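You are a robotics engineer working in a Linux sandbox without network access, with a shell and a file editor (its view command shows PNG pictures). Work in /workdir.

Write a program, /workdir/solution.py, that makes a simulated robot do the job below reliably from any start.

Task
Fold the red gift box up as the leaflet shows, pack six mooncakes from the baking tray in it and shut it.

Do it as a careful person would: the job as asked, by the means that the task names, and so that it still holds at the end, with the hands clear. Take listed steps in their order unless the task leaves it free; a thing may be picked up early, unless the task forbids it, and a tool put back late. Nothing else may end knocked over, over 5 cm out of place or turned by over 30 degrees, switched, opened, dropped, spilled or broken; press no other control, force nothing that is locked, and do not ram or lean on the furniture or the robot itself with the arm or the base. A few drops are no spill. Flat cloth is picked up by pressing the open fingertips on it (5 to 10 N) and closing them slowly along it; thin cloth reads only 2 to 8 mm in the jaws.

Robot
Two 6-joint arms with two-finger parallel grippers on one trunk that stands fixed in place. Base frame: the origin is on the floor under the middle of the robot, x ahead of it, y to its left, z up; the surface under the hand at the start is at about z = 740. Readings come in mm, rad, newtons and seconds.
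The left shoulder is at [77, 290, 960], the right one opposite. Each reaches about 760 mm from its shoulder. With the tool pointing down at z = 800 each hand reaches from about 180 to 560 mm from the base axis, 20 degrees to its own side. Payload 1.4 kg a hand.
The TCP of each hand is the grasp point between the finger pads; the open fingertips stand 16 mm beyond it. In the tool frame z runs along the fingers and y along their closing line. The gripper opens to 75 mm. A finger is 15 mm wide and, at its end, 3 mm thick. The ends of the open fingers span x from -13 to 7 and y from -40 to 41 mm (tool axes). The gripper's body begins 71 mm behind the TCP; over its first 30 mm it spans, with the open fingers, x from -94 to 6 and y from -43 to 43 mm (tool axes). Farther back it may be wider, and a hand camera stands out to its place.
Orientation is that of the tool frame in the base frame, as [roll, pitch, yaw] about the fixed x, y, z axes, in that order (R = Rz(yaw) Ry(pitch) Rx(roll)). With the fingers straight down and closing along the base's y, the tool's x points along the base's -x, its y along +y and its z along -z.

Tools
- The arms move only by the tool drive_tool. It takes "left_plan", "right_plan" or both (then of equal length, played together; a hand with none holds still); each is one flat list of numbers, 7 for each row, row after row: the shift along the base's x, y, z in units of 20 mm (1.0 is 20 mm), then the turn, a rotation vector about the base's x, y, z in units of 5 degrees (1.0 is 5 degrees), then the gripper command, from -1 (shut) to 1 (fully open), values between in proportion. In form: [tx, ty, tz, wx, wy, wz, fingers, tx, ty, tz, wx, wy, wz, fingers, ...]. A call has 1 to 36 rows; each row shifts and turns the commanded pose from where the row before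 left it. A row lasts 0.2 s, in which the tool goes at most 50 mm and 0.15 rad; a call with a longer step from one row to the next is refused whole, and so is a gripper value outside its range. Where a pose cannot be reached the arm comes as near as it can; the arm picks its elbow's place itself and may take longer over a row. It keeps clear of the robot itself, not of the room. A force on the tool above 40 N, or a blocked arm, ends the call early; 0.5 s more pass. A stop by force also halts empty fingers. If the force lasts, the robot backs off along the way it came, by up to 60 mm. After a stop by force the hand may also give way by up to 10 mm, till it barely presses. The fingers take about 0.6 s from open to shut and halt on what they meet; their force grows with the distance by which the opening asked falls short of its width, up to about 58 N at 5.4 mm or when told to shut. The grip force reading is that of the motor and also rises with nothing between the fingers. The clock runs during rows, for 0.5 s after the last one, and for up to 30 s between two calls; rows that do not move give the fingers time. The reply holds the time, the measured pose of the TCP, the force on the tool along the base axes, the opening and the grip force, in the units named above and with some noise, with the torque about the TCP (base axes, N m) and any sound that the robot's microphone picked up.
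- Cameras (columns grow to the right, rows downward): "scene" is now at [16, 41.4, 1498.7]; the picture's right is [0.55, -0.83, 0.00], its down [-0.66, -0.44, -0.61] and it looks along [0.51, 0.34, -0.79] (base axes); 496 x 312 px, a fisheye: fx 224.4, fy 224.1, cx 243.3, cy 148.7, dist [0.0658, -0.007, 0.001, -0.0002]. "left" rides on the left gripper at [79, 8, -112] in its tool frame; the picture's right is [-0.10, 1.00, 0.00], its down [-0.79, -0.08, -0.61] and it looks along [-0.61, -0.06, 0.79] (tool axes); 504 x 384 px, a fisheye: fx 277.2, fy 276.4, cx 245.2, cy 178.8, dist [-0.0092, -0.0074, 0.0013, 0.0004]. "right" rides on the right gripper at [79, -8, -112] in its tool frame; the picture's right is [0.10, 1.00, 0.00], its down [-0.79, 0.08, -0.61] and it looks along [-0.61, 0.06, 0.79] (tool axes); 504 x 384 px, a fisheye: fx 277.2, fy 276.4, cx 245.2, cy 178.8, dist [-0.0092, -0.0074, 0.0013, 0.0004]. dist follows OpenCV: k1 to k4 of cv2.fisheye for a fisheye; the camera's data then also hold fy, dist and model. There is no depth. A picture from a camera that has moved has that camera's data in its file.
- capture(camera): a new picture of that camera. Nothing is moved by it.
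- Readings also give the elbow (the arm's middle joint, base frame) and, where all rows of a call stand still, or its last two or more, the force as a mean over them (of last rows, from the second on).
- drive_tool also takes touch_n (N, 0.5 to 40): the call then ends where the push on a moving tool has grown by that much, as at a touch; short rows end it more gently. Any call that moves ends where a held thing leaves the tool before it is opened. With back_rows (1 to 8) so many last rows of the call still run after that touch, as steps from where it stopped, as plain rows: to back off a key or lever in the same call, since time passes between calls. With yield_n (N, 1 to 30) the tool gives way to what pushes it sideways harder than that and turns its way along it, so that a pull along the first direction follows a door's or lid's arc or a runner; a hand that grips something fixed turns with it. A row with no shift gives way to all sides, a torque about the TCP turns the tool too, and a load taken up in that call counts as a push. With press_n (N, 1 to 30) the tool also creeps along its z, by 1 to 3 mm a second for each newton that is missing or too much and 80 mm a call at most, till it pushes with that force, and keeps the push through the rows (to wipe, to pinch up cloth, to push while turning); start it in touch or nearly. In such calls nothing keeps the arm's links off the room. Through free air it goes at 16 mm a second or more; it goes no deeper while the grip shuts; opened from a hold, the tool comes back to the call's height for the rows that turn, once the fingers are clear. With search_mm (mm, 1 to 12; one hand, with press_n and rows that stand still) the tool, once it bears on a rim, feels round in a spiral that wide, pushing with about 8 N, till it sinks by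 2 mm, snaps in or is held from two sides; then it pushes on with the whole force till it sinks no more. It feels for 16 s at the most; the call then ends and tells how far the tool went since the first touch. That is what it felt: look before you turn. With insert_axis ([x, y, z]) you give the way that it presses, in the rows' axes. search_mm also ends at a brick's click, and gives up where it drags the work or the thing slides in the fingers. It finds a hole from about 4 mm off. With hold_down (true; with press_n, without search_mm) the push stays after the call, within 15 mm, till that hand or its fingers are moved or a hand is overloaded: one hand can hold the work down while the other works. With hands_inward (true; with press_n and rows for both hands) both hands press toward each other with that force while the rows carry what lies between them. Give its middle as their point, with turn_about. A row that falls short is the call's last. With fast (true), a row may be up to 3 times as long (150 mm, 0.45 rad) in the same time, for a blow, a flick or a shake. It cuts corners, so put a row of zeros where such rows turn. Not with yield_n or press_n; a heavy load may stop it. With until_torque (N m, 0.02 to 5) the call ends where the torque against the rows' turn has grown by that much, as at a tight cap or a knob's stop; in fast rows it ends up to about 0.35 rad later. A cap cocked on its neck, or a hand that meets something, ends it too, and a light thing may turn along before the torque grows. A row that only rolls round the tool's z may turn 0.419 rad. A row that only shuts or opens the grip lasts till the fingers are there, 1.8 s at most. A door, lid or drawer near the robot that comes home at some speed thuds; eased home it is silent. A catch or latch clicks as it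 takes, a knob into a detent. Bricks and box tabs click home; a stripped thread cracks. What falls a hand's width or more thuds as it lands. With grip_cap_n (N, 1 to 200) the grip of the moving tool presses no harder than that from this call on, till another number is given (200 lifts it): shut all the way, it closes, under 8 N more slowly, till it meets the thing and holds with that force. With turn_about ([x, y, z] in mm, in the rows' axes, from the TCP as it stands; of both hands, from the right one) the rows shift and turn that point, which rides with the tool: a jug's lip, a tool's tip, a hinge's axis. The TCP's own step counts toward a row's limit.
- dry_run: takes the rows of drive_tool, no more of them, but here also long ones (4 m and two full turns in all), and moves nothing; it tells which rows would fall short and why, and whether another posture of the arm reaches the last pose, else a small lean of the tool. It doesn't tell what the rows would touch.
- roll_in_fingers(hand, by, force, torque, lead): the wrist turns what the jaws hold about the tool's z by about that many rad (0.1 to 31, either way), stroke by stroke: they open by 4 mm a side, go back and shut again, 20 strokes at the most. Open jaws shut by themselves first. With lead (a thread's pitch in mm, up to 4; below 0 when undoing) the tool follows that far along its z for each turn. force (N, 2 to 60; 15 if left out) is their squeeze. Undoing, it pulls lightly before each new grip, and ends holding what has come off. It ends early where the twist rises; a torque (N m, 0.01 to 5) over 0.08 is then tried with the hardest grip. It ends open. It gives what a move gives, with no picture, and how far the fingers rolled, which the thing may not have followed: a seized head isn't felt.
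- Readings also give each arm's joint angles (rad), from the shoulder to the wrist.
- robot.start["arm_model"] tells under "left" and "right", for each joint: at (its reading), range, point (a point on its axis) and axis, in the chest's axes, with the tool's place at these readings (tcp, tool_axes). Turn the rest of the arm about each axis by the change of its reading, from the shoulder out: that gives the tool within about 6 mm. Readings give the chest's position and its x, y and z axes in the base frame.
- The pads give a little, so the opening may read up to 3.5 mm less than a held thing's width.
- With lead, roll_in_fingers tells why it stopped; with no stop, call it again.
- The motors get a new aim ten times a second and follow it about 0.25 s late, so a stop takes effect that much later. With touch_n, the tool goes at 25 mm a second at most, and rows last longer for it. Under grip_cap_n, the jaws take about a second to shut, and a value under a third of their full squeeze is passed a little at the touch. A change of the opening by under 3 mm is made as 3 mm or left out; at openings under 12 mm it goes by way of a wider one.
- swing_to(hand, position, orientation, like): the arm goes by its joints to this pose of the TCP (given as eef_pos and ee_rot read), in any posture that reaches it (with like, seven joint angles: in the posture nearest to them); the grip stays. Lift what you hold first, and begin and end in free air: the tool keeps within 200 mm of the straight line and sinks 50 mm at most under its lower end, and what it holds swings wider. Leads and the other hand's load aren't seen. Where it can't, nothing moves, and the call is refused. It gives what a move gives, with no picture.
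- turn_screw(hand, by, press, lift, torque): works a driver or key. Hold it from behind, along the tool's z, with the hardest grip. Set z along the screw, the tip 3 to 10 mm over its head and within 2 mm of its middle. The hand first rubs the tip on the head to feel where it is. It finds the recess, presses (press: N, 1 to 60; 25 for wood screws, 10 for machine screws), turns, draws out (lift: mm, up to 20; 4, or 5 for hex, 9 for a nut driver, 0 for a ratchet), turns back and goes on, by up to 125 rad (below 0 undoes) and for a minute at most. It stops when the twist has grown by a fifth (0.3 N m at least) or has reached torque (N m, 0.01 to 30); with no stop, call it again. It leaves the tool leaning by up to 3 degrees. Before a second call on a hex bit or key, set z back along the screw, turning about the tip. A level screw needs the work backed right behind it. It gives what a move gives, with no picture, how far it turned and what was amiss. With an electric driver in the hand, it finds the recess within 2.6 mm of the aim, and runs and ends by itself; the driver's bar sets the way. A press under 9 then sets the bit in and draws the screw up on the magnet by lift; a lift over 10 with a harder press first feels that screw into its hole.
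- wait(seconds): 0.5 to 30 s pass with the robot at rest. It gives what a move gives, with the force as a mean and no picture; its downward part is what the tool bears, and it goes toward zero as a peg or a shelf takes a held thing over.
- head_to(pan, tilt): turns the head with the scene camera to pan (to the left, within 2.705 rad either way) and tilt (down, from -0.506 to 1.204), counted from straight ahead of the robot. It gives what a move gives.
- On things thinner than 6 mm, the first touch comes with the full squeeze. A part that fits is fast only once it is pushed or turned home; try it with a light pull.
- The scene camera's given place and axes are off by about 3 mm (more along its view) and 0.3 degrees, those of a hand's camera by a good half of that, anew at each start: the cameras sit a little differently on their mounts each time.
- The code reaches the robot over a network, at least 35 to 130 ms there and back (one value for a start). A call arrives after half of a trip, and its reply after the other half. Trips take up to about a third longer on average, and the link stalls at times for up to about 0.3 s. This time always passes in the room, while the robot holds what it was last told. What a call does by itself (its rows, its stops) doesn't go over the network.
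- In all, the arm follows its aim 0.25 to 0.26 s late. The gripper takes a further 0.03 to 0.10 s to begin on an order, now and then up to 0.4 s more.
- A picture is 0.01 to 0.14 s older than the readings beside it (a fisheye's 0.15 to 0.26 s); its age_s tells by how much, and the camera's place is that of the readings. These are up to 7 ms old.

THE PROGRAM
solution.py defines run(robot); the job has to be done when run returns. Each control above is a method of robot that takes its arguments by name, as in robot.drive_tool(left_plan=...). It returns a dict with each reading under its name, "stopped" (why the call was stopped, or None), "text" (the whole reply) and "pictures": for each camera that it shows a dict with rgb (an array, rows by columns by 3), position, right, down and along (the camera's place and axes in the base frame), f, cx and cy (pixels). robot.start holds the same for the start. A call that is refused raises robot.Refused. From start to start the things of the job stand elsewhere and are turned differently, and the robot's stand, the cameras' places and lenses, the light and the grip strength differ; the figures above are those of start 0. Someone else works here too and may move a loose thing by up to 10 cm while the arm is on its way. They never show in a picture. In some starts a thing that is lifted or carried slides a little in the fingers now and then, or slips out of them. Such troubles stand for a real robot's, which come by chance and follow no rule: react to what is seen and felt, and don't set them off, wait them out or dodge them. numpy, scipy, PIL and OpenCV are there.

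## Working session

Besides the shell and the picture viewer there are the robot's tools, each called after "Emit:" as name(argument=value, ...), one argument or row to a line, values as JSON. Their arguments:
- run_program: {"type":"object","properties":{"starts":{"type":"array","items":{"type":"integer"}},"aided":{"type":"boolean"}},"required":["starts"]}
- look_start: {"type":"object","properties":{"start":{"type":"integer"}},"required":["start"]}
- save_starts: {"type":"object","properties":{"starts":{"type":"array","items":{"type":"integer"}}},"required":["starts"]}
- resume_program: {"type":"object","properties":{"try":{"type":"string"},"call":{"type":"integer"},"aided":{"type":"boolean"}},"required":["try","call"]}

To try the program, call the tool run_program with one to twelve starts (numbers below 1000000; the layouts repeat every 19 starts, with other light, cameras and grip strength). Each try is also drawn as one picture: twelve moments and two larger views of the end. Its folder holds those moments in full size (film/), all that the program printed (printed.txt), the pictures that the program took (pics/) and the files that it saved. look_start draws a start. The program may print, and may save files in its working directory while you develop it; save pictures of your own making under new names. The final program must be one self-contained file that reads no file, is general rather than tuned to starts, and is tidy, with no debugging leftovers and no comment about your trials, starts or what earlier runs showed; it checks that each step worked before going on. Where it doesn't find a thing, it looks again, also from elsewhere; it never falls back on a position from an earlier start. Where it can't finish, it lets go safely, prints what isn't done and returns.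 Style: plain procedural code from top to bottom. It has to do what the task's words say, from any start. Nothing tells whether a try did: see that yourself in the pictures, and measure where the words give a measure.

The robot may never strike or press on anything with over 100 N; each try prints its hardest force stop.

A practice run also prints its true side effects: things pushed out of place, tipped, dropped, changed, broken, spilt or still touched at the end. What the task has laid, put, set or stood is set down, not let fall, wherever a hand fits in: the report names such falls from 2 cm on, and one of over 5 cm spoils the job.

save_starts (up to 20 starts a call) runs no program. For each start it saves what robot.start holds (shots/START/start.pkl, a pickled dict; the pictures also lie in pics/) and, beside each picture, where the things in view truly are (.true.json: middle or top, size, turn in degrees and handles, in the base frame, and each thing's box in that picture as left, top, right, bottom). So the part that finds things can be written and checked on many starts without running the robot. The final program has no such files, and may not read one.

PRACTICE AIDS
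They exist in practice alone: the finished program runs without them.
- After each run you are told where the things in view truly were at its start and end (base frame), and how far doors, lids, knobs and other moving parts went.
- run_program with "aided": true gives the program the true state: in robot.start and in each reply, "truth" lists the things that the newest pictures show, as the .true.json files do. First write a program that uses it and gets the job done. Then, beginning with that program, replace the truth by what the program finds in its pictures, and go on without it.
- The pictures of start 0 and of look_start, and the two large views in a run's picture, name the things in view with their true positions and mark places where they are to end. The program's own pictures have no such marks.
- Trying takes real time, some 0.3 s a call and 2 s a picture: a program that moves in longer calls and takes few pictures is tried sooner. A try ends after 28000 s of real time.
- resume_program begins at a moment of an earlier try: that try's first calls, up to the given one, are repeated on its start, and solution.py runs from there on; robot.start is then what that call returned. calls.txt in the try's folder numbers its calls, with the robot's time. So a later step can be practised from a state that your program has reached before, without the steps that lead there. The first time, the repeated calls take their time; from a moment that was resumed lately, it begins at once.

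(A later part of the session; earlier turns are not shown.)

Emit:
run_program(
  starts=[42,44,48,49,50,51,52,55,56,59,62,72],
)

```text
start 42: the program ran to its end; ended at 1422 s after 628 calls; force stops 0; side effects: none; picture: runs/096_start42/film.png
truly, at the start (base frame, mm): red gift box middle [414.0, 167.0, 741.0], turned -107.0 degrees; mooncake middle [509.0, -165.0, 756.0], turned 176.0 degrees; red gift box inside top [416.0, 166.0, 743.0], turned -107.0 degrees; mooncake middle [508.0, -85.0, 756.0], turned 159.0 degrees; mooncake middle [429.0, -166.0, 756.0], turned 142.0 degrees; mooncake middle [428.0, -86.0, 756.0], turned 125.0 degrees; mooncake middle [349.0, -167.0, 756.0], turned 108.0 degrees; mooncake middle [348.0, -87.0, 756.0], turned 91.0 degrees; red gift box right front ear middle [279.0, 77.0, 741.0], turned to -0.0 degrees (shut 90.0, open 0.0); red gift box front wall middle [317.0, 197.0, 741.0], turned to -0.0 degrees (shut 90.0, open 0.0); baking tray middle [429.0, -126.0, 746.0], turned -89.0 degrees; red gift box wall top middle [291.0, 205.0, 741.0], turned to -0.0 degrees (shut 90.0, open 0.0); red gift box right side middle [377.0, 46.0, 741.0], turned to 0.0 degrees (shut 90.0, open 0.0); red gift box inner wall middle [264.0, 213.0, 741.0], turned to -0.0 degrees (shut 90.0, open 0.0); red gift box right back ear middle [473.0, 17.0, 741.0], turned to 0.0 degrees (shut 90.0, open 0.0); red gift box back wall middle [511.0, 137.0, 741.0], turned to -0.0 degrees (shut 90.0, open 0.0)
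truly, at the end (base frame, mm): red gift box inside top [368.0, 172.0, 743.0], turned -45.0 degrees; red gift box left lid wing middle [304.0, 240.0, 769.0], turned to 100.7 degrees (shut 90.0, open 0.0); red gift box left side middle [295.0, 242.0, 766.0], turned to 90.9 degrees (shut 90.0, open 0.0); red gift box back wall middle [422.0, 225.0, 766.0], turned to 87.6 degrees (shut 90.0, open 0.0); red gift box lid middle [372.0, 175.0, 787.0], turned to 95.0 degrees (shut 90.0, open 0.0); baking tray middle [429.0, -126.0, 746.0], turned -89.0 degrees; red gift box wall top middle [315.0, 118.0, 791.0], turned to 89.3 degrees (shut 90.0, open 0.0); red gift box lid flap middle [321.0, 124.0, 764.0], turned to 84.7 degrees (shut 90.0, open 0.0); red gift box front wall middle [312.0, 116.0, 766.0], turned to 89.4 degrees (shut 90.0, open 0.0); yellow t-shirt middle [616.0, -312.0, 752.0], its own corners (two of the hem, then the upper outer ends) [[491.0, -241.0, 742.0], [504.0, -238.0, 752.0], [592.0, -322.0, 756.0], [597.0, -338.0, 745.0]], the middle of its top edge [518.0, -383.0, 749.0], 25% lying open; red gift box right lid wing middle [436.0, 108.0, 769.0], turned to 101.0 degrees (shut 90.0, open 0.0); red gift box right side middle [439.0, 99.0, 766.0], turned to 89.7 degrees (shut 90.0, open 0.0)
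truly, parts that move: red gift box right front ear turns from 90 (shut) to 0 (open) degrees: -0 at the start, -22 to 143.6 on the way, 89.6 at the end; red gift box front wall turns from 90 (shut) to 0 (open) degrees: -0 at the start, -0 to 90.9 on the way, 89.4 at the end; red gift box wall top turns from 90 (shut) to 0 (open) degrees: -0 at the start, -0 to 98.5 on the way, 89.3 at the end; red gift box right side turns from 90 (shut) to 0 (open) degrees: 0 at the start, 0 to 144 on the way, 89.7 at the end; red gift box inner wall turns from 90 (shut) to 0 (open) degrees: -0 at the start, -0 to 109.7 on the way, 89.9 at the end; red gift box right back ear turns from 90 (shut) to 0 (open) degrees: 0 at the start, -21.9 to 155.1 on the way, 89.5 at the end; red gift box back wall turns from 90 (shut) to 0 (open) degrees: -0 at the start, -1.4 to 90.5 on the way, 87.6 at the end; red gift box left front ear turns from 90 (shut) to 0 (open) degrees: -0 at the start, -45.2 to 146.8 on the way, 89.6 at the end
The box is folded, packed with six mooncakes and shut.

start 44: the program ran to its end; ended at 1400 s after 626 calls; force stops 0; side effects: none; picture: runs/096_start44/film.png
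truly, at the start (base frame, mm): red gift box middle [407.0, 161.0, 741.0], turned -97.0 degrees; mooncake middle [508.0, -80.0, 756.0], turned 159.0 degrees; red gift box inside top [409.0, 161.0, 743.0], turned -97.0 degrees; mooncake middle [509.0, -160.0, 756.0], turned 176.0 degrees; mooncake middle [428.0, -81.0, 756.0], turned 125.0 degrees; mooncake middle [349.0, -163.0, 756.0], turned 108.0 degrees; mooncake middle [429.0, -161.0, 756.0], turned 142.0 degrees; mooncake middle [348.0, -83.0, 756.0], turned 91.0 degrees; red gift box front wall middle [307.0, 173.0, 741.0], turned to -0.0 degrees (shut 90.0, open 0.0); red gift box wall top middle [279.0, 176.0, 741.0], turned to -0.0 degrees (shut 90.0, open 0.0); red gift box inner wall middle [252.0, 179.0, 741.0], turned to -0.0 degrees (shut 90.0, open 0.0); baking tray middle [428.0, -121.0, 746.0], turned -89.0 degrees; red gift box left side middle [422.0, 286.0, 741.0], turned to 0.0 degrees (shut 90.0, open 0.0); red gift box right side middle [393.0, 36.0, 741.0], turned to 0.0 degrees (shut 90.0, open 0.0); red gift box left front ear middle [320.0, 298.0, 741.0], turned to -0.0 degrees (shut 90.0, open 0.0); red gift box right front ear middle [291.0, 48.0, 741.0], turned to -0.0 degrees (shut 90.0, open 0.0)
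truly, at the end (base frame, mm): red gift box inside top [335.0, 127.0, 743.0], turned -44.0 degrees; red gift box left lid wing middle [270.0, 194.0, 769.0], turned to 100.5 degrees (shut 90.0, open 0.0); red gift box left side middle [261.0, 196.0, 766.0], turned to 90.3 degrees (shut 90.0, open 0.0); red gift box back wall middle [388.0, 181.0, 766.0], turned to 87.6 degrees (shut 90.0, open 0.0); red gift box lid middle [339.0, 130.0, 787.0], turned to 95.0 degrees (shut 90.0, open 0.0); baking tray middle [428.0, -121.0, 746.0], turned -89.0 degrees; red gift box wall top middle [283.0, 73.0, 791.0], turned to 87.5 degrees (shut 90.0, open 0.0); yellow t-shirt middle [616.0, -312.0, 752.0], its own corners (two of the hem, then the upper outer ends) [[491.0, -241.0, 742.0], [504.0, -238.0, 752.0], [592.0, -322.0, 756.0], [597.0, -338.0, 745.0]], the middle of its top edge [518.0, -383.0, 749.0], 25% lying open; red gift box lid flap middle [288.0, 79.0, 764.0], turned to 84.7 degrees (shut 90.0, open 0.0); red gift box inner wall middle [285.0, 75.0, 767.0], turned to 91.7 degrees (shut 90.0, open 0.0); red gift box front wall middle [280.0, 70.0, 766.0], turned to 89.4 degrees (shut 90.0, open 0.0); red gift box right lid wing middle [404.0, 64.0, 769.0], turned to 101.1 degrees (shut 90.0, open 0.0); red gift box right side middle [407.0, 55.0, 766.0], turned to 90.1 degrees (shut 90.0, open 0.0)
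truly, parts that move: red gift box front wall turns from 90 (shut) to 0 (open) degrees: -0 at the start, -0 to 90.6 on the way, 89.4 at the end; red gift box wall top turns from 90 (shut) to 0 (open) degrees: -0 at the start, -0 to 98.3 on the way, 87.5 at the end; red gift box inner wall turns from 90 (shut) to 0 (open) degrees: -0 at the start, -0 to 109.2 on the way, 91.7 at the end; red gift box left side turns from 90 (shut) to 0 (open) degrees: 0 at the start, 0 to 156.7 on the way, 90.3 at the end; red gift box right side turns from 90 (shut) to 0 (open) degrees: 0 at the start, 0 to 149.7 on the way, 90.1 at the end; red gift box left front ear turns from 90 (shut) to 0 (open) degrees: -0 at the start, -65.2 to 147.5 on the way, 89.6 at the end; red gift box right front ear turns from 90 (shut) to 0 (open) degrees: -0 at the start, -40.9 to 148 on the way, 89.6 at the end; red gift box left back ear turns from 90 (shut) to 0 (open) degrees: 0 at the start, -65.2 to 152.7 on the way, 89.4 at the end
Broken off while raising the back wall: the left hand finds no free way.
The box is folded, packed with six mooncakes and shut.

start 48: the program ran to its end; ended at 1898 s after 869 calls; force stops 0; side effects: none; picture: runs/096_start48/film.png
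truly, at the start (base frame, mm): red gift box middle [348.0, 223.0, 741.0], turned -72.0 degrees; mooncake middle [584.0, 12.0, 756.0], turned -59.0 degrees; red gift box inside top [350.0, 223.0, 743.0], turned -72.0 degrees; mooncake middle [612.0, -165.0, 756.0], turned -144.0 degrees; mooncake middle [677.0, -118.0, 756.0], turned -127.0 degrees; mooncake middle [630.0, -53.0, 756.0], turned -93.0 degrees; mooncake middle [565.0, -100.0, 756.0], turned -110.0 degrees; mooncake middle [519.0, -35.0, 756.0], turned -76.0 degrees; red gift box right front ear middle [290.0, 71.0, 741.0], turned to -0.0 degrees (shut 90.0, open 0.0); red gift box front wall middle [252.0, 191.0, 741.0], turned to -0.0 degrees (shut 90.0, open 0.0); red gift box right side middle [388.0, 103.0, 741.0], turned to 0.0 degrees (shut 90.0, open 0.0); red gift box wall top middle [226.0, 182.0, 741.0], turned to -0.0 degrees (shut 90.0, open 0.0); red gift box inner wall middle [200.0, 174.0, 741.0], turned to -0.0 degrees (shut 90.0, open 0.0); red gift box right back ear middle [483.0, 134.0, 741.0], turned to 0.0 degrees (shut 90.0, open 0.0); red gift box back wall middle [444.0, 254.0, 741.0], turned to -0.0 degrees (shut 90.0, open 0.0); red gift box left front ear middle [212.0, 310.0, 741.0], turned to -0.0 degrees (shut 90.0, open 0.0)
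truly, at the end (base frame, mm): red gift box middle [373.0, 100.0, 741.0], turned -39.0 degrees; mooncake middle [307.0, 116.0, 755.0], turned 2.0 degrees; red gift box inside top [374.0, 102.0, 743.0], turned -39.0 degrees; mooncake middle [342.0, 158.0, 755.0], turned -67.0 degrees; mooncake middle [396.0, 45.0, 755.0], turned -1.0 degrees; mooncake middle [392.0, 126.0, 755.0], turned 11.0 degrees; mooncake middle [431.0, 82.0, 755.0], turned -124.0 degrees; mooncake middle [352.0, 81.0, 755.0], turned -30.0 degrees; red gift box left lid wing middle [346.0, 215.0, 848.0], turned to 101.7 degrees (shut 90.0, open 0.0); red gift box lid flap middle [408.0, 144.0, 928.0], turned to 50.9 degrees (shut 90.0, open 0.0); gift box leaflet middle [318.0, 655.0, 873.0], turned -56.0 degrees; red gift box lid middle [430.0, 171.0, 849.0], turned to 52.0 degrees (shut 90.0, open 0.0); red gift box left back ear middle [362.0, 204.0, 765.0], turned to 88.3 degrees (shut 90.0, open 0.0); red gift box left side middle [294.0, 164.0, 766.0], turned to 91.6 degrees (shut 90.0, open 0.0); red gift box back wall middle [431.0, 172.0, 761.0], turned to 51.2 degrees (shut 90.0, open 0.0); red gift box right lid wing middle [491.0, 97.0, 848.0], turned to 100.0 degrees (shut 90.0, open 0.0)
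truly, parts that move: red gift box right front ear turns from 90 (shut) to 0 (open) degrees: -0 at the start, -27.9 to 145.7 on the way, 89.6 at the end; red gift box front wall turns from 90 (shut) to 0 (open) degrees: -0 at the start, -0 to 90.7 on the way, 89.5 at the end; red gift box right side turns from 90 (shut) to 0 (open) degrees: 0 at the start, 0 to 146.5 on the way, 91.6 at the end; red gift box wall top turns from 90 (shut) to 0 (open) degrees: -0 at the start, -0 to 98.1 on the way, 80.9 at the end; red gift box inner wall turns from 90 (shut) to 0 (open) degrees: -0 at the start, -0 to 109.4 on the way, 98.1 at the end; red gift box right back ear turns from 90 (shut) to 0 (open) degrees: 0 at the start, -27.9 to 151.7 on the way, 88.3 at the end; red gift box back wall turns from 90 (shut) to 0 (open) degrees: -0 at the start, -4.7 to 89.1 on the way, 51.2 at the end; red gift box left front ear turns from 90 (shut) to 0 (open) degrees: -0 at the start, -53.9 to 147.7 on the way, 89.6 at the end
Broken off while folding the right back ear in: a stroke was cut short.
Broken off while folding the right back ear in: a stroke was cut short.
Broken off while shutting the lid: a panel has moved.
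Broken off while shutting the lid: a panel has moved.
Broken off while shutting the lid: a panel has moved.
Broken off while shutting the lid: a panel has moved.
Broken off while shutting the lid: a panel has moved.
Broken off while shutting the lid: a panel has moved.
Broken off while shutting the lid: a panel has moved.
Broken off while shutting the lid: a panel has moved.
Broken off while shutting the lid: a panel has moved.
Stopped: shutting the lid did not work.  Not done: shutting the lid, pressing the lid down

start 49: the program ran to its end; ended at 1707 s after 780 calls; force stops 1, the hardest at 42 N; side effects: none; picture: runs/096_start49/film.png
truly, at the start (base frame, mm): red gift box middle [423.0, 166.0, 741.0], turned -74.0 degrees; mooncake middle [540.0, -126.0, 756.0], turned 161.0 degrees; red gift box inside top [424.0, 167.0, 743.0], turned -74.0 degrees; mooncake middle [460.0, -131.0, 756.0], turned 127.0 degrees; mooncake middle [380.0, -136.0, 756.0], turned 93.0 degrees; mooncake middle [385.0, -215.0, 756.0], turned 110.0 degrees; mooncake middle [545.0, -206.0, 756.0], turned 178.0 degrees; mooncake middle [465.0, -211.0, 756.0], turned 144.0 degrees; red gift box front wall middle [325.0, 139.0, 741.0], turned to -0.0 degrees (shut 90.0, open 0.0); red gift box wall top middle [298.0, 131.0, 741.0], turned to -0.0 degrees (shut 90.0, open 0.0); red gift box inner wall middle [272.0, 124.0, 741.0], turned to -0.0 degrees (shut 90.0, open 0.0); red gift box right front ear middle [358.0, 17.0, 741.0], turned to -0.0 degrees (shut 90.0, open 0.0); baking tray middle [463.0, -171.0, 746.0], turned -87.0 degrees; red gift box right side middle [457.0, 45.0, 741.0], turned to 0.0 degrees (shut 90.0, open 0.0); red gift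 box left front ear middle [290.0, 260.0, 741.0], turned to -0.0 degrees (shut 90.0, open 0.0); red gift box left side middle [389.0, 288.0, 741.0], turned to 0.0 degrees (shut 90.0, open 0.0)
truly, at the end (base frame, mm): red gift box inside top [348.0, 159.0, 743.0], turned -41.0 degrees; red gift box left lid wing middle [280.0, 223.0, 769.0], turned to 100.7 degrees (shut 90.0, open 0.0); red gift box left side middle [270.0, 224.0, 766.0], turned to 90.3 degrees (shut 90.0, open 0.0); red gift box back wall middle [398.0, 217.0, 766.0], turned to 87.6 degrees (shut 90.0, open 0.0); red gift box lid middle [352.0, 164.0, 787.0], turned to 95.0 degrees (shut 90.0, open 0.0); baking tray middle [463.0, -171.0, 746.0], turned -87.0 degrees; red gift box wall top middle [299.0, 102.0, 790.0], turned to 91.3 degrees (shut 90.0, open 0.0); red gift box lid flap middle [305.0, 109.0, 764.0], turned to 84.7 degrees (shut 90.0, open 0.0); red gift box inner wall middle [302.0, 105.0, 766.0], turned to 87.9 degrees (shut 90.0, open 0.0); red gift box front wall middle [297.0, 100.0, 766.0], turned to 89.4 degrees (shut 90.0, open 0.0); red gift box right lid wing middle [422.0, 100.0, 768.0], turned to 96.8 degrees (shut 90.0, open 0.0); red gift box right side middle [424.0, 92.0, 766.0], turned to 89.8 degrees (shut 90.0, open 0.0); yellow t-shirt middle [666.0, -362.0, 752.0], its own corners (two of the hem, then the upper outer ends) [[541.0, -291.0, 742.0], [554.0, -288.0, 752.0], [642.0, -372.0, 756.0], [647.0, -388.0, 745.0]], the middle of its top edge [568.0, -433.0, 749.0], 25% lying open
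truly, parts that move: red gift box front wall turns from 90 (shut) to 0 (open) degrees: -0 at the start, -0 to 90.8 on the way, 89.4 at the end; red gift box wall top turns from 90 (shut) to 0 (open) degrees: -0 at the start, -0 to 97.8 on the way, 91.3 at the end; red gift box inner wall turns from 90 (shut) to 0 (open) degrees: -0 at the start, -0 to 110.6 on the way, 87.9 at the end; red gift box right front ear turns from 90 (shut) to 0 (open) degrees: -0 at the start, -33.3 to 143.4 on the way, 89.6 at the end; red gift box right side turns from 90 (shut) to 0 (open) degrees: 0 at the start, 0 to 147.9 on the way, 89.8 at the end; red gift box left front ear turns from 90 (shut) to 0 (open) degrees: -0 at the start, -25.9 to 154.8 on the way, 89.6 at the end; red gift box left side turns from 90 (shut) to 0 (open) degrees: 0 at the start, 0 to 145.4 on the way, 90.3 at the end; red gift box left back ear turns from 90 (shut) to 0 (open) degrees: 0 at the start, -25.8 to 154.6 on the way, 89.5 at the end
Broken off while folding the right back ear in: a stroke was cut short.
Broken off while folding the right back ear in: a stroke was cut short.
Broken off while folding the right back ear in: a stroke was cut short.
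Broken off while raising the back wall: the left hand finds no free way.
Broken off while packing mooncake 3: a stroke was cut short.
The box is folded, packed with six mooncakes and shut.

start 50: the program ran to its end; ended at 1518 s after 732 calls; force stops 1, the hardest at 40 N; side effects: none; picture: runs/096_start50/film.png
truly, at the start (base frame, mm): red gift box middle [353.0, 246.0, 741.0], turned -50.0 degrees; mooncake middle [661.0, 79.0, 756.0], turned -141.0 degrees; red gift box inside top [354.0, 247.0, 743.0], turned -50.0 degrees; mooncake middle [548.0, 80.0, 756.0], turned 168.0 degrees; mooncake middle [491.0, 24.0, 756.0], turned 134.0 degrees; mooncake middle [547.0, -33.0, 756.0], turned 151.0 degrees; mooncake middle [604.0, 23.0, 756.0], turned -175.0 degrees; mooncake middle [605.0, 136.0, 756.0], turned -158.0 degrees; red gift box front wall middle [276.0, 180.0, 741.0], turned to -0.0 degrees (shut 90.0, open 0.0); red gift box wall top middle [255.0, 162.0, 741.0], turned to -0.0 degrees (shut 90.0, open 0.0); red gift box left side middle [271.0, 342.0, 741.0], turned to 0.0 degrees (shut 90.0, open 0.0); red gift box left front ear middle [193.0, 275.0, 741.0], turned to -0.0 degrees (shut 90.0, open 0.0); red gift box inner wall middle [234.0, 144.0, 741.0], turned to -0.0 degrees (shut 90.0, open 0.0); red gift box back wall middle [430.0, 312.0, 741.0], turned to -0.0 degrees (shut 90.0, open 0.0); red gift box right side middle [435.0, 150.0, 741.0], turned to 0.0 degrees (shut 90.0, open 0.0); red gift box left back ear middle [348.0, 407.0, 741.0], turned to 0.0 degrees (shut 90.0, open 0.0)
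truly, at the end (base frame, mm): red gift box inside top [333.0, 112.0, 743.0], turned -42.0 degrees; red gift box left side middle [256.0, 179.0, 766.0], turned to 89.7 degrees (shut 90.0, open 0.0); red gift box back wall middle [384.0, 168.0, 766.0], turned to 87.6 degrees (shut 90.0, open 0.0); red gift box lid middle [336.0, 116.0, 787.0], turned to 95.0 degrees (shut 90.0, open 0.0); gift box leaflet middle [363.0, 757.0, 873.0], turned -33.0 degrees; red gift box wall top middle [282.0, 56.0, 791.0], turned to 82.8 degrees (shut 90.0, open 0.0); red gift box lid flap middle [288.0, 63.0, 764.0], turned to 84.7 degrees (shut 90.0, open 0.0); red gift box inner wall middle [285.0, 59.0, 767.0], turned to 96.3 degrees (shut 90.0, open 0.0); red gift box front wall middle [280.0, 54.0, 766.0], turned to 89.5 degrees (shut 90.0, open 0.0); red gift box right lid wing middle [404.0, 51.0, 769.0], turned to 99.7 degrees (shut 90.0, open 0.0); red gift box right side middle [407.0, 43.0, 766.0], turned to 90.0 degrees (shut 90.0, open 0.0)
truly, parts that move: red gift box front wall turns from 90 (shut) to 0 (open) degrees: -0 at the start, -0 to 90.6 on the way, 89.5 at the end; red gift box wall top turns from 90 (shut) to 0 (open) degrees: -0 at the start, -0 to 98.2 on the way, 82.8 at the end; red gift box left side turns from 90 (shut) to 0 (open) degrees: 0 at the start, 0 to 146.3 on the way, 89.7 at the end; red gift box left front ear turns from 90 (shut) to 0 (open) degrees: -0 at the start, -27.9 to 146.4 on the way, 89.6 at the end; red gift box inner wall turns from 90 (shut) to 0 (open) degrees: -0 at the start, -0 to 109.3 on the way, 96.3 at the end; red gift box back wall turns from 90 (shut) to 0 (open) degrees: -0 at the start, -2.4 to 90.5 on the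 way, 87.6 at the end; red gift box right side turns from 90 (shut) to 0 (open) degrees: 0 at the start, 0 to 145.7 on the way, 90 at the end; red gift box left back ear turns from 90 (shut) to 0 (open) degrees: 0 at the start, -27.9 to 152.7 on the way, 89.3 at the end
Broken off while folding the right wing: a stroke was cut short.
The box is folded, packed with six mooncakes and shut.

start 51: the program ran to its end; ended at 2083 s after 867 calls; force stops 0; side effects: none; picture: runs/096_start51/film.png
truly, at the start (base frame, mm): red gift box middle [252.0, 163.0, 741.0], turned -54.0 degrees; mooncake middle [496.0, -74.0, 756.0], turned -81.0 degrees; red gift box inside top [254.0, 164.0, 743.0], turned -54.0 degrees; mooncake middle [443.0, -133.0, 756.0], turned -98.0 degrees; mooncake middle [503.0, -187.0, 756.0], turned -132.0 degrees; mooncake middle [383.0, -80.0, 756.0], turned -64.0 degrees; mooncake middle [556.0, -127.0, 756.0], turned -115.0 degrees; mooncake middle [437.0, -20.0, 756.0], turned -47.0 degrees; red gift box back wall middle [335.0, 222.0, 741.0], turned to -0.0 degrees (shut 90.0, open 0.0); red gift box right back ear middle [408.0, 119.0, 741.0], turned to 0.0 degrees (shut 90.0, open 0.0); red gift box lid middle [413.0, 278.0, 741.0], turned to 0.0 degrees (shut 90.0, open 0.0); red gift box right side middle [326.0, 60.0, 741.0], turned to 0.0 degrees (shut 90.0, open 0.0); baking tray middle [470.0, -104.0, 746.0], turned 48.0 degrees; red gift box right lid wing middle [483.0, 186.0, 741.0], turned to 0.0 degrees (shut 90.0, open 0.0); red gift box left back ear middle [261.0, 324.0, 741.0], turned to 0.0 degrees (shut 90.0, open 0.0); red gift box left lid wing middle [348.0, 374.0, 741.0], turned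 to 0.0 degrees (shut 90.0, open 0.0)
truly, at the end (base frame, mm): red gift box middle [361.0, 146.0, 741.0], turned -52.0 degrees; mooncake middle [307.0, 175.0, 755.0], turned -101.0 degrees; red gift box inside top [362.0, 147.0, 743.0], turned -52.0 degrees; mooncake middle [354.0, 212.0, 755.0], turned -54.0 degrees; mooncake middle [379.0, 87.0, 755.0], turned -16.0 degrees; mooncake middle [391.0, 169.0, 755.0], turned -80.0 degrees; mooncake middle [428.0, 124.0, 755.0], turned -22.0 degrees; mooncake middle [348.0, 133.0, 755.0], turned -94.0 degrees; red gift box left lid wing middle [361.0, 265.0, 849.0], turned to 100.3 degrees (shut 90.0, open 0.0); red gift box lid flap middle [406.0, 182.0, 922.0], turned to 72.3 degrees (shut 90.0, open 0.0); red gift box lid middle [434.0, 204.0, 850.0], turned to 50.7 degrees (shut 90.0, open 0.0); red gift box left back ear middle [373.0, 250.0, 766.0], turned to 87.3 degrees (shut 90.0, open 0.0); red gift box left side middle [298.0, 226.0, 766.0], turned to 90.2 degrees (shut 90.0, open 0.0); gift box leaflet middle [282.0, 681.0, 873.0], turned -57.0 degrees; red gift box back wall middle [433.0, 203.0, 761.0], turned to 51.1 degrees (shut 90.0, open 0.0); baking tray middle [471.0, -106.0, 746.0], turned 48.0 degrees
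truly, parts that move: red gift box back wall turns from 90 (shut) to 0 (open) degrees: -0 at the start, -3.3 to 90.5 on the way, 51.1 at the end; red gift box right back ear turns from 90 (shut) to 0 (open) degrees: 0 at the start, -27.9 to 155.8 on the way, 88.4 at the end; red gift box lid turns from 90 (shut) to 0 (open) degrees: 0 at the start, -1.7 to 86.2 on the way, 50.7 at the end; red gift box right side turns from 90 (shut) to 0 (open) degrees: 0 at the start, 0 to 146.7 on the way, 89.9 at the end; red gift box right lid wing turns from 90 (shut) to 0 (open) degrees: 0 at the start, 0 to 172 on the way, 101.1 at the end; red gift box left back ear turns from 90 (shut) to 0 (open) degrees: 0 at the start, -43.7 to 153.1 on the way, 87.3 at the end; red gift box left lid wing turns from 90 (shut) to 0 (open) degrees: 0 at the start, 0 to 170.2 on the way, 100.3 at the end; red gift box left side turns from 90 (shut) to 0 (open) degrees: 0 at the start, 0 to 150.4 on the way, 90.2 at the end
Broken off while shutting the lid: a panel has moved.
Broken off while shutting the lid: a panel has moved.
Broken off while shutting the lid: a panel has moved.
Broken off while shutting the lid: a panel has moved.
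Broken off while shutting the lid: a panel has moved.
Broken off while shutting the lid: a panel has moved.
Broken off while shutting the lid: a panel has moved.
Broken off while shutting the lid: a panel has moved.
Broken off while shutting the lid: a panel has moved.
Stopped: shutting the lid did not work.  Not done: shutting the lid, pressing the lid down

start 52: the program ran to its end; ended at 168 s after 48 calls; force stops 0; side effects: none; picture: runs/096_start52/film.png
truly, at the start (base frame, mm): red gift box middle [370.0, 162.0, 741.0], turned -115.0 degrees; mooncake middle [307.0, -108.0, 756.0], turned 87.0 degrees; red gift box inside top [372.0, 161.0, 743.0], turned -115.0 degrees; mooncake middle [467.0, -116.0, 756.0], turned 155.0 degrees; mooncake middle [387.0, -112.0, 756.0], turned 121.0 degrees; mooncake middle [463.0, -196.0, 756.0], turned 172.0 degrees; mooncake middle [303.0, -188.0, 756.0], turned 104.0 degrees; mooncake middle [383.0, -192.0, 756.0], turned 138.0 degrees; red gift box right side middle [317.0, 47.0, 741.0], turned to 0.0 degrees (shut 90.0, open 0.0); red gift box right front ear middle [224.0, 91.0, 741.0], turned to -0.0 degrees (shut 90.0, open 0.0); red gift box front wall middle [278.0, 204.0, 741.0], turned to -0.0 degrees (shut 90.0, open 0.0); red gift box right back ear middle [408.0, 5.0, 741.0], turned to 0.0 degrees (shut 90.0, open 0.0); red gift box wall top middle [253.0, 216.0, 741.0], turned to -0.0 degrees (shut 90.0, open 0.0); red gift box inner wall middle [228.0, 228.0, 741.0], turned to -0.0 degrees (shut 90.0, open 0.0); baking tray middle [385.0, -152.0, 746.0], turned -93.0 degrees; red gift box back wall middle [462.0, 119.0, 741.0], turned to -0.0 degrees (shut 90.0, open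 0.0)
truly, at the end (base frame, mm): red gift box middle [327.0, 318.0, 742.0], turned -97.0 degrees; mooncake middle [307.0, -108.0, 756.0], turned 87.0 degrees; red gift box inside top [329.0, 318.0, 743.0], turned -97.0 degrees; mooncake middle [467.0, -116.0, 756.0], turned 155.0 degrees; mooncake middle [387.0, -112.0, 756.0], turned 121.0 degrees; mooncake middle [463.0, -196.0, 756.0], turned 172.0 degrees; mooncake middle [303.0, -188.0, 756.0], turned 104.0 degrees; mooncake middle [383.0, -192.0, 756.0], turned 138.0 degrees; red gift box left front ear middle [242.0, 456.0, 742.0], turned to 0.0 degrees (shut 90.0, open 0.0); red gift box left side middle [343.0, 443.0, 742.0], turned to 0.0 degrees (shut 90.0, open 0.0); red gift box front wall middle [227.0, 331.0, 742.0], turned to -0.0 degrees (shut 90.0, open 0.0); red gift box wall top middle [199.0, 334.0, 741.0], turned to 0.0 degrees (shut 90.0, open 0.0); red gift box inner wall middle [172.0, 338.0, 742.0], turned to 0.0 degrees (shut 90.0, open 0.0); red gift box left back ear middle [443.0, 430.0, 742.0], turned to 0.0 degrees (shut 90.0, open 0.0); red gift box back wall middle [428.0, 305.0, 742.0], turned to -0.0 degrees (shut 90.0, open 0.0); baking tray middle [385.0, -152.0, 746.0], turned -93.0 degrees
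truly, parts that move: red gift box right side turns from 90 (shut) to 0 (open) degrees: 0 at the start, 0 to 0 on the way, 0 at the end; red gift box right front ear turns from 90 (shut) to 0 (open) degrees: -0 at the start, -0 to -0 on the way, 0 at the end; red gift box front wall turns from 90 (shut) to 0 (open) degrees: -0 at the start, -0 to -0 on the way, -0 at the end; red gift box right back ear turns from 90 (shut) to 0 (open) degrees: 0 at the start, 0 to 0 on the way, 0 at the end; red gift box wall top turns from 90 (shut) to 0 (open) degrees: -0 at the start, -0 to -0 on the way, 0 at the end; red gift box inner wall turns from 90 (shut) to 0 (open) degrees: -0 at the start, -0 to -0 on the way, 0 at the end; red gift box back wall turns from 90 (shut) to 0 (open) degrees: -0 at the start, -0 to -0 on the way, -0 at the end; red gift box left front ear turns from 90 (shut) to 0 (open) degrees: -0 at the start, -0 to -0 on the way, 0 at the end
Broken off while starting the left side: no pose of the hands fits.
Broken off while starting the left side: no pose of the hands fits.
Broken off while starting the left side: no pose of the hands fits.
Broken off while starting the left side: no pose of the hands fits.
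Stopped: starting the left side did not work.  Not done: starting the left side, folding the left side up, starting the right side, folding the right side up, folding the left back ear in, folding the right back ear in, folding the left front ear in, folding the right front ear in, starting the front wall, rolling the front wall over the ears, pressing the tabs home, starting the back wall, starting the left wing, folding the left wing, starting the right wing, folding the right wing, raising the back wall, folding the flap, making room for the cakes, packing mooncake 1, packing mooncake 2, packing mooncake 3, packing mooncake 4, packing mooncake 5, packing mooncake 6, shutting the lid, pressing the lid down

start 55: the program ran to its end; ended at 1448 s after 663 calls; force stops 0; side effects: none; picture: runs/096_start55/film.png
truly, at the start (base frame, mm): red gift box middle [395.0, 232.0, 741.0], turned -46.0 degrees; mooncake middle [578.0, 64.0, 756.0], turned -160.0 degrees; red gift box inside top [396.0, 233.0, 743.0], turned -46.0 degrees; mooncake middle [519.0, 10.0, 756.0], turned 166.0 degrees; mooncake middle [573.0, -49.0, 756.0], turned -177.0 degrees; mooncake middle [632.0, 4.0, 756.0], turned -143.0 degrees; mooncake middle [514.0, -103.0, 756.0], turned 149.0 degrees; mooncake middle [460.0, -44.0, 756.0], turned 132.0 degrees; red gift box front wall middle [322.0, 162.0, 741.0], turned to -0.0 degrees (shut 90.0, open 0.0); red gift box wall top middle [301.0, 143.0, 741.0], turned to -0.0 degrees (shut 90.0, open 0.0); red gift box inner wall middle [282.0, 124.0, 741.0], turned to -0.0 degrees (shut 90.0, open 0.0); red gift box left front ear middle [233.0, 252.0, 741.0], turned to -0.0 degrees (shut 90.0, open 0.0); red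 gift box left side middle [307.0, 323.0, 741.0], turned to 0.0 degrees (shut 90.0, open 0.0); red gift box right front ear middle [408.0, 70.0, 741.0], turned to -0.0 degrees (shut 90.0, open 0.0); red gift box right side middle [482.0, 141.0, 741.0], turned to 0.0 degrees (shut 90.0, open 0.0); red gift box back wall middle [468.0, 302.0, 741.0], turned to -0.0 degrees (shut 90.0, open 0.0)
truly, at the end (base frame, mm): red gift box inside top [387.0, 151.0, 743.0], turned -52.0 degrees; red gift box left side middle [324.0, 230.0, 766.0], turned to 89.7 degrees (shut 90.0, open 0.0); red gift box lid middle [392.0, 154.0, 787.0], turned to 94.9 degrees (shut 90.0, open 0.0); red gift box back wall middle [447.0, 197.0, 766.0], turned to 87.6 degrees (shut 90.0, open 0.0); gift box leaflet middle [416.0, 708.0, 873.0], turned -41.0 degrees; red gift box wall top middle [328.0, 105.0, 791.0], turned to 81.2 degrees (shut 90.0, open 0.0); red gift box inner wall middle [331.0, 107.0, 767.0], turned to 97.8 degrees (shut 90.0, open 0.0); red gift box lid flap middle [334.0, 110.0, 764.0], turned to 84.8 degrees (shut 90.0, open 0.0); red gift box front wall middle [325.0, 103.0, 766.0], turned to 89.5 degrees (shut 90.0, open 0.0); red gift box right side middle [448.0, 70.0, 766.0], turned to 90.3 degrees (shut 90.0, open 0.0)
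truly, parts that move: red gift box front wall turns from 90 (shut) to 0 (open) degrees: -0 at the start, -0 to 90.6 on the way, 89.5 at the end; red gift box wall top turns from 90 (shut) to 0 (open) degrees: -0 at the start, -0 to 98.1 on the way, 81.2 at the end; red gift box inner wall turns from 90 (shut) to 0 (open) degrees: -0 at the start, -0 to 110.5 on the way, 97.8 at the end; red gift box left front ear turns from 90 (shut) to 0 (open) degrees: -0 at the start, -23 to 133.9 on the way, 89.6 at the end; red gift box left side turns from 90 (shut) to 0 (open) degrees: 0 at the start, 0 to 144.3 on the way, 89.7 at the end; red gift box right front ear turns from 90 (shut) to 0 (open) degrees: -0 at the start, -28.7 to 145.9 on the way, 89.6 at the end; red gift box right side turns from 90 (shut) to 0 (open) degrees: 0 at the start, 0 to 147.1 on the way, 90.3 at the end; red gift box back wall turns from 90 (shut) to 0 (open) degrees: -0 at the start, -6.1 to 90.5 on the way, 87.6 at the end
Broken off while folding the right back ear in: a stroke was cut short.
Broken off while packing mooncake 6: a stroke was cut short.
The box is folded, packed with six mooncakes and shut.

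start 56: the program ran to its end; ended at 1373 s after 646 calls; force stops 1, the hardest at 40 N; side effects: none; picture: runs/096_start56/film.png
truly, at the start (base frame, mm): red gift box middle [373.0, 197.0, 741.0], turned -74.0 degrees; mooncake middle [477.0, -68.0, 756.0], turned 163.0 degrees; red gift box inside top [374.0, 197.0, 743.0], turned -74.0 degrees; mooncake middle [397.0, -75.0, 756.0], turned 129.0 degrees; mooncake middle [404.0, -155.0, 756.0], turned 146.0 degrees; mooncake middle [317.0, -82.0, 756.0], turned 95.0 degrees; mooncake middle [324.0, -162.0, 756.0], turned 112.0 degrees; mooncake middle [484.0, -148.0, 756.0], turned -180.0 degrees; baking tray middle [400.0, -115.0, 746.0], turned -85.0 degrees; red gift box right front ear middle [308.0, 48.0, 741.0], turned to -0.0 degrees (shut 90.0, open 0.0); red gift box wall top middle [248.0, 162.0, 741.0], turned to -0.0 degrees (shut 90.0, open 0.0); red gift box inner wall middle [222.0, 154.0, 741.0], turned to -0.0 degrees (shut 90.0, open 0.0); red gift box front wall middle [275.0, 169.0, 741.0], turned to -0.0 degrees (shut 90.0, open 0.0); red gift box right side middle [407.0, 75.0, 741.0], turned to 0.0 degrees (shut 90.0, open 0.0); red gift box left front ear middle [240.0, 290.0, 741.0], turned to -0.0 degrees (shut 90.0, open 0.0); red gift box left side middle [338.0, 318.0, 741.0], turned to 0.0 degrees (shut 90.0, open 0.0)
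truly, at the end (base frame, mm): red gift box inside top [346.0, 165.0, 743.0], turned -43.0 degrees; red gift box left lid wing middle [280.0, 231.0, 769.0], turned to 100.5 degrees (shut 90.0, open 0.0); red gift box left side middle [270.0, 233.0, 766.0], turned to 89.7 degrees (shut 90.0, open 0.0); red gift box back wall middle [398.0, 221.0, 766.0], turned to 87.6 degrees (shut 90.0, open 0.0); red gift box lid middle [350.0, 169.0, 787.0], turned to 95.0 degrees (shut 90.0, open 0.0); baking tray middle [400.0, -115.0, 746.0], turned -85.0 degrees; red gift box wall top middle [295.0, 110.0, 791.0], turned to 90.0 degrees (shut 90.0, open 0.0); red gift box lid flap middle [300.0, 116.0, 764.0], turned to 84.7 degrees (shut 90.0, open 0.0); red gift box front wall middle [293.0, 107.0, 766.0], turned to 89.4 degrees (shut 90.0, open 0.0); red gift box right lid wing middle [417.0, 103.0, 769.0], turned to 99.2 degrees (shut 90.0, open 0.0); yellow t-shirt middle [616.0, -312.0, 752.0], its own corners (two of the hem, then the upper outer ends) [[491.0, -241.0, 742.0], [504.0, -238.0, 752.0], [592.0, -322.0, 756.0], [597.0, -338.0, 745.0]], the middle of its top edge [518.0, -383.0, 749.0], 25% lying open; red gift box right side middle [419.0, 95.0, 766.0], turned to 90.2 degrees (shut 90.0, open 0.0)
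truly, parts that move: red gift box right front ear turns from 90 (shut) to 0 (open) degrees: -0 at the start, -63.1 to 144.6 on the way, 89.6 at the end; red gift box wall top turns from 90 (shut) to 0 (open) degrees: -0 at the start, -0 to 98.5 on the way, 90 at the end; red gift box inner wall turns from 90 (shut) to 0 (open) degrees: -0 at the start, -0 to 109.1 on the way, 89.2 at the end; red gift box front wall turns from 90 (shut) to 0 (open) degrees: -0 at the start, -0 to 90.6 on the way, 89.4 at the end; red gift box right side turns from 90 (shut) to 0 (open) degrees: 0 at the start, 0 to 156.2 on the way, 90.2 at the end; red gift box left front ear turns from 90 (shut) to 0 (open) degrees: -0 at the start, -52 to 122.9 on the way, 89.6 at the end; red gift box left side turns from 90 (shut) to 0 (open) degrees: 0 at the start, 0 to 152.7 on the way, 89.7 at the end; red gift box left back ear turns from 90 (shut) to 0 (open) degrees: 0 at the start, -51.9 to 154 on the way, 89.4 at the end
Broken off while rolling the front wall over the ears: a panel has moved.
Broken off while folding the left wing: a stroke was cut short.
The box is folded, packed with six mooncakes and shut.

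start 59: the program ran to its end; ended at 1718 s after 803 calls; force stops 0; side effects: none; picture: runs/096_start59/film.png
truly, at the start (base frame, mm): red gift box middle [438.0, 181.0, 741.0], turned -72.0 degrees; mooncake middle [402.0, -154.0, 756.0], turned 135.0 degrees; red gift box inside top [439.0, 182.0, 743.0], turned -72.0 degrees; mooncake middle [322.0, -145.0, 756.0], turned 101.0 degrees; mooncake middle [410.0, -74.0, 756.0], turned 118.0 degrees; mooncake middle [330.0, -66.0, 756.0], turned 84.0 degrees; mooncake middle [489.0, -82.0, 756.0], turned 152.0 degrees; mooncake middle [481.0, -162.0, 756.0], turned 169.0 degrees; red gift box wall top middle [315.0, 142.0, 741.0], turned to -0.0 degrees (shut 90.0, open 0.0); red gift box inner wall middle [289.0, 133.0, 741.0], turned to -0.0 degrees (shut 90.0, open 0.0); red gift box front wall middle [341.0, 150.0, 741.0], turned to -0.0 degrees (shut 90.0, open 0.0); red gift box right front ear middle [379.0, 30.0, 741.0], turned to -0.0 degrees (shut 90.0, open 0.0); red gift box left front ear middle [302.0, 270.0, 741.0], turned to -0.0 degrees (shut 90.0, open 0.0); red gift box right side middle [476.0, 61.0, 741.0], turned to 0.0 degrees (shut 90.0, open 0.0); baking tray middle [406.0, -114.0, 746.0], turned -96.0 degrees; red gift box left side middle [399.0, 301.0, 741.0], turned to 0.0 degrees (shut 90.0, open 0.0)
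truly, at the end (base frame, mm): red gift box inside top [339.0, 122.0, 743.0], turned -54.0 degrees; red gift box left side middle [278.0, 203.0, 766.0], turned to 90.1 degrees (shut 90.0, open 0.0); baking tray middle [406.0, -114.0, 746.0], turned -96.0 degrees; red gift box back wall middle [400.0, 167.0, 766.0], turned to 87.6 degrees (shut 90.0, open 0.0); red gift box lid middle [343.0, 125.0, 787.0], turned to 95.0 degrees (shut 90.0, open 0.0); red gift box wall top middle [278.0, 78.0, 791.0], turned to 80.2 degrees (shut 90.0, open 0.0); yellow t-shirt middle [616.0, -312.0, 752.0], its own corners (two of the hem, then the upper outer ends) [[491.0, -241.0, 742.0], [504.0, -238.0, 752.0], [592.0, -322.0, 756.0], [597.0, -338.0, 745.0]], the middle of its top edge [518.0, -383.0, 749.0], 25% lying open; red gift box inner wall middle [281.0, 80.0, 768.0], turned to 98.9 degrees (shut 90.0, open 0.0); red gift box lid flap middle [285.0, 82.0, 764.0], turned to 84.8 degrees (shut 90.0, open 0.0); red gift box front wall middle [275.0, 76.0, 766.0], turned to 89.5 degrees (shut 90.0, open 0.0); red gift box right lid wing middle [396.0, 48.0, 769.0], turned to 100.5 degrees (shut 90.0, open 0.0); red gift box right side middle [397.0, 39.0, 766.0], turned to 90.0 degrees (shut 90.0, open 0.0)
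truly, parts that move: red gift box wall top turns from 90 (shut) to 0 (open) degrees: -0 at the start, -0 to 98.6 on the way, 80.2 at the end; red gift box inner wall turns from 90 (shut) to 0 (open) degrees: -0 at the start, -0 to 111 on the way, 98.9 at the end; red gift box front wall turns from 90 (shut) to 0 (open) degrees: -0 at the start, -0 to 90.8 on the way, 89.5 at the end; red gift box right front ear turns from 90 (shut) to 0 (open) degrees: -0 at the start, -32.7 to 144.2 on the way, 89.6 at the end; red gift box left front ear turns from 90 (shut) to 0 (open) degrees: -0 at the start, -10.8 to 148.9 on the way, 89.6 at the end; red gift box right side turns from 90 (shut) to 0 (open) degrees: 0 at the start, 0 to 147.8 on the way, 90 at the end; red gift box left side turns from 90 (shut) to 0 (open) degrees: 0 at the start, 0 to 139.7 on the way, 90.1 at the end; red gift box left back ear turns from 90 (shut) to 0 (open) degrees: 0 at the start, -10.7 to 148.7 on the way, 89.4 at the end
Broken off while folding the right back ear in: a stroke was cut short.
Broken off while folding the right back ear in: a stroke was cut short.
Broken off while folding the right back ear in: a stroke was cut short.
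Broken off while folding the right back ear in: a stroke was cut short.
Broken off while packing mooncake 1: a stroke was cut short.
Broken off while packing mooncake 4: a stroke was cut short.
The box is folded, packed with six mooncakes and shut.

start 62: the program ran to its end; ended at 1046 s after 465 calls; force stops 0; side effects: none; picture: runs/096_start62/film.png
truly, at the start (base frame, mm): red gift box middle [460.0, 163.0, 741.0], turned -63.0 degrees; mooncake middle [364.0, -188.0, 756.0], turned 105.0 degrees; red gift box inside top [461.0, 164.0, 743.0], turned -63.0 degrees; mooncake middle [366.0, -109.0, 756.0], turned 88.0 degrees; mooncake middle [526.0, -113.0, 756.0], turned 156.0 degrees; mooncake middle [446.0, -111.0, 756.0], turned 122.0 degrees; mooncake middle [444.0, -191.0, 756.0], turned 139.0 degrees; mooncake middle [524.0, -193.0, 756.0], turned 173.0 degrees; red gift box inner wall middle [320.0, 93.0, 741.0], turned to -0.0 degrees (shut 90.0, open 0.0); red gift box wall top middle [344.0, 106.0, 741.0], turned to -0.0 degrees (shut 90.0, open 0.0); red gift box front wall middle [369.0, 118.0, 741.0], turned to -0.0 degrees (shut 90.0, open 0.0); red gift box right front ear middle [425.0, 5.0, 741.0], turned to -0.0 degrees (shut 90.0, open 0.0); baking tray middle [445.0, -151.0, 746.0], turned -92.0 degrees; red gift box left front ear middle [312.0, 230.0, 741.0], turned to -0.0 degrees (shut 90.0, open 0.0); red gift box right side middle [516.0, 51.0, 741.0], turned to 0.0 degrees (shut 90.0, open 0.0); red gift box left side middle [403.0, 276.0, 741.0], turned to 0.0 degrees (shut 90.0, open 0.0)
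truly, at the end (base frame, mm): red gift box middle [385.0, 185.0, 742.0], turned -59.0 degrees; mooncake middle [364.0, -188.0, 756.0], turned 105.0 degrees; red gift box inside top [387.0, 185.0, 743.0], turned -59.0 degrees; mooncake middle [366.0, -109.0, 756.0], turned 88.0 degrees; mooncake middle [526.0, -113.0, 756.0], turned 156.0 degrees; mooncake middle [446.0, -111.0, 756.0], turned 122.0 degrees; mooncake middle [444.0, -191.0, 756.0], turned 139.0 degrees; mooncake middle [524.0, -193.0, 756.0], turned 173.0 degrees; red gift box left side middle [331.0, 274.0, 766.0], turned to 83.0 degrees (shut 90.0, open 0.0); red gift box left back ear middle [409.0, 289.0, 769.0], turned to 87.3 degrees (shut 90.0, open 0.0); red gift box left front ear middle [294.0, 222.0, 769.0], turned to 120.3 degrees (shut 90.0, open 0.0); red gift box left lid wing middle [496.0, 387.0, 742.0], turned to 1.4 degrees (shut 90.0, open 0.0); baking tray middle [445.0, -151.0, 746.0], turned -92.0 degrees; red gift box back wall middle [472.0, 237.0, 742.0], turned to -0.3 degrees (shut 90.0, open 0.0); red gift box inner wall middle [305.0, 136.0, 752.0], turned to 33.1 degrees (shut 90.0, open 0.0); red gift box front wall middle [300.0, 133.0, 750.0], turned to 19.6 degrees (shut 90.0, open 0.0)
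truly, parts that move: red gift box inner wall turns from 90 (shut) to 0 (open) degrees: -0 at the start, -0 to 43.8 on the way, 33.1 at the end; red gift box wall top turns from 90 (shut) to 0 (open) degrees: -0 at the start, -0 to 155.2 on the way, 145.8 at the end; red gift box front wall turns from 90 (shut) to 0 (open) degrees: -0 at the start, -0.1 to 90.9 on the way, 19.6 at the end; red gift box right front ear turns from 90 (shut) to 0 (open) degrees: -0 at the start, -29.4 to 141.1 on the way, 121 at the end; red gift box left front ear turns from 90 (shut) to 0 (open) degrees: -0 at the start, -61.5 to 149.4 on the way, 120.3 at the end; red gift box right side turns from 90 (shut) to 0 (open) degrees: 0 at the start, 0 to 147.1 on the way, 85.7 at the end; red gift box left side turns from 90 (shut) to 0 (open) degrees: 0 at the start, 0 to 155.6 on the way, 83 at the end; red gift box left back ear turns from 90 (shut) to 0 (open) degrees: 0 at the start, -61.5 to 153.5 on the way, 87.3 at the end
Broken off while rolling the front wall over the ears: a panel has moved.
Broken off while rolling the front wall over the ears: a panel has moved.
Broken off while rolling the front wall over the ears: no pose of the hands fits.
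Broken off while rolling the front wall over the ears: no pose of the hands fits.
Stopped: rolling the front wall over the ears did not work.  Not done: rolling the front wall over the ears, pressing the tabs home, starting the back wall, starting the left wing, folding the left wing, starting the right wing, folding the right wing, raising the back wall, folding the flap, making room for the cakes, packing mooncake 1, packing mooncake 2, packing mooncake 3, packing mooncake 4, packing mooncake 5, packing mooncake 6, shutting the lid, pressing the lid down

start 72: the program ran to its end; ended at 1365 s after 613 calls; force stops 0; side effects: none; picture: runs/096_start72/film.png
truly, at the start (base frame, mm): red gift box middle [295.0, 119.0, 741.0], turned -39.0 degrees; mooncake middle [490.0, -47.0, 756.0], turned 32.0 degrees; red gift box inside top [296.0, 120.0, 743.0], turned -39.0 degrees; mooncake middle [508.0, -225.0, 756.0], turned 117.0 degrees; mooncake middle [423.0, -89.0, 756.0], turned 49.0 degrees; mooncake middle [465.0, -157.0, 756.0], turned 83.0 degrees; mooncake middle [576.0, -182.0, 756.0], turned 100.0 degrees; mooncake middle [533.0, -114.0, 756.0], turned 66.0 degrees; red gift box back wall middle [359.0, 197.0, 741.0], turned to -0.0 degrees (shut 90.0, open 0.0); red gift box right side middle [393.0, 39.0, 741.0], turned to 0.0 degrees (shut 90.0, open 0.0); red gift box front wall middle [231.0, 40.0, 741.0], turned to -0.0 degrees (shut 90.0, open 0.0); red gift box wall top middle [214.0, 18.0, 741.0], turned to -0.0 degrees (shut 90.0, open 0.0); red gift box right back ear middle [456.0, 117.0, 741.0], turned to 0.0 degrees (shut 90.0, open 0.0); red gift box left side middle [197.0, 198.0, 741.0], turned to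 0.0 degrees (shut 90.0, open 0.0); red gift box right front ear middle [328.0, -40.0, 741.0], turned to -0.0 degrees (shut 90.0, open 0.0); red gift box inner wall middle [196.0, -3.0, 741.0], turned to -0.0 degrees (shut 90.0, open 0.0)
truly, at the end (base frame, mm): red gift box inside top [336.0, 126.0, 743.0], turned -43.0 degrees; gift box leaflet middle [345.0, 651.0, 873.0], turned -44.0 degrees; red gift box left side middle [260.0, 193.0, 766.0], turned to 90.0 degrees (shut 90.0, open 0.0); red gift box back wall middle [388.0, 182.0, 766.0], turned to 87.7 degrees (shut 90.0, open 0.0); red gift box lid middle [340.0, 130.0, 787.0], turned to 95.0 degrees (shut 90.0, open 0.0); baking tray middle [501.0, -138.0, 746.0], turned -148.0 degrees; red gift box wall top middle [285.0, 70.0, 790.0], turned to 90.6 degrees (shut 90.0, open 0.0); red gift box lid flap middle [291.0, 77.0, 764.0], turned to 84.7 degrees (shut 90.0, open 0.0); red gift box inner wall middle [288.0, 73.0, 766.0], turned to 88.5 degrees (shut 90.0, open 0.0); red gift box front wall middle [283.0, 68.0, 766.0], turned to 89.4 degrees (shut 90.0, open 0.0); red gift box right lid wing middle [407.0, 65.0, 769.0], turned to 100.3 degrees (shut 90.0, open 0.0); red gift box right side middle [410.0, 56.0, 766.0], turned to 89.7 degrees (shut 90.0, open 0.0)
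truly, parts that move: red gift box back wall turns from 90 (shut) to 0 (open) degrees: -0 at the start, -1.2 to 90.5 on the way, 87.7 at the end; red gift box right side turns from 90 (shut) to 0 (open) degrees: 0 at the start, 0 to 144.5 on the way, 89.7 at the end; red gift box front wall turns from 90 (shut) to 0 (open) degrees: -0 at the start, -0 to 90.9 on the way, 89.4 at the end; red gift box wall top turns from 90 (shut) to 0 (open) degrees: -0 at the start, -0 to 98.2 on the way, 90.6 at the end; red gift box right back ear turns from 90 (shut) to 0 (open) degrees: 0 at the start, -23.3 to 151.8 on the way, 89.4 at the end; red gift box left side turns from 90 (shut) to 0 (open) degrees: 0 at the start, 0 to 145.9 on the way, 90 at the end; red gift box right front ear turns from 90 (shut) to 0 (open) degrees: -0 at the start, -23.3 to 139.5 on the way, 89.6 at the end; red gift box inner wall turns from 90 (shut) to 0 (open) degrees: -0 at the start, -0 to 109.3 on the way, 88.5 at the end
The box is folded, packed with six mooncakes and shut.
```

```bash
cd /workdir; ls -ld --time-style=+%H:%M runs/096_* | awk '{printf "%s ", $6}'; echo; ls runs/096_start48; ls runs/096_start48/pics | tail -5; ls runs/096_start48/pics | wc -l; tail -60 runs/096_start48/calls.txt | head -30 | cut -c1-60 | awk '{printf "%s|", $0}'
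```

```text
12:05 12:04 12:20 12:10 12:06 12:22 11:27 12:04 12:03 12:11 11:56 12:06 
calls.txt
film
film.png
pics
printed.txt
solution.py
889_left.png
900_right.json
900_right.png
904_scene.json
904_scene.png
322
810 1751.9 s drive_tool|811 1752.7 s drive_tool|812 1755.7 s drive_tool|813 1755.7 s capture|814 1761.0 s drive_tool|815 1763.0 s drive_tool|816 1766.2 s drive_tool|817 1766.2 s capture|818 1786.5 s drive_tool|819 1786.6 s capture|820 1787.4 s dry_run|821 1789.5 s drive_tool|822 1790.6 s drive_tool|823 1791.6 s drive_tool|824 1792.5 s drive_tool|825 1793.5 s drive_tool|826 1794.4 s drive_tool|827 1795.2 s drive_tool|828 1795.9 s drive_tool|829 1798.9 s drive_tool|830 1799.0 s capture|831 1804.2 s drive_tool|832 1806.0 s drive_tool|833 1813.7 s drive_tool|834 1813.8 s capture|835 1824.1 s drive_tool|836 1824.1 s capture|837 1824.5 s dry_run|838 1826.5 s drive_tool|839 1828.0 s drive_tool|
```

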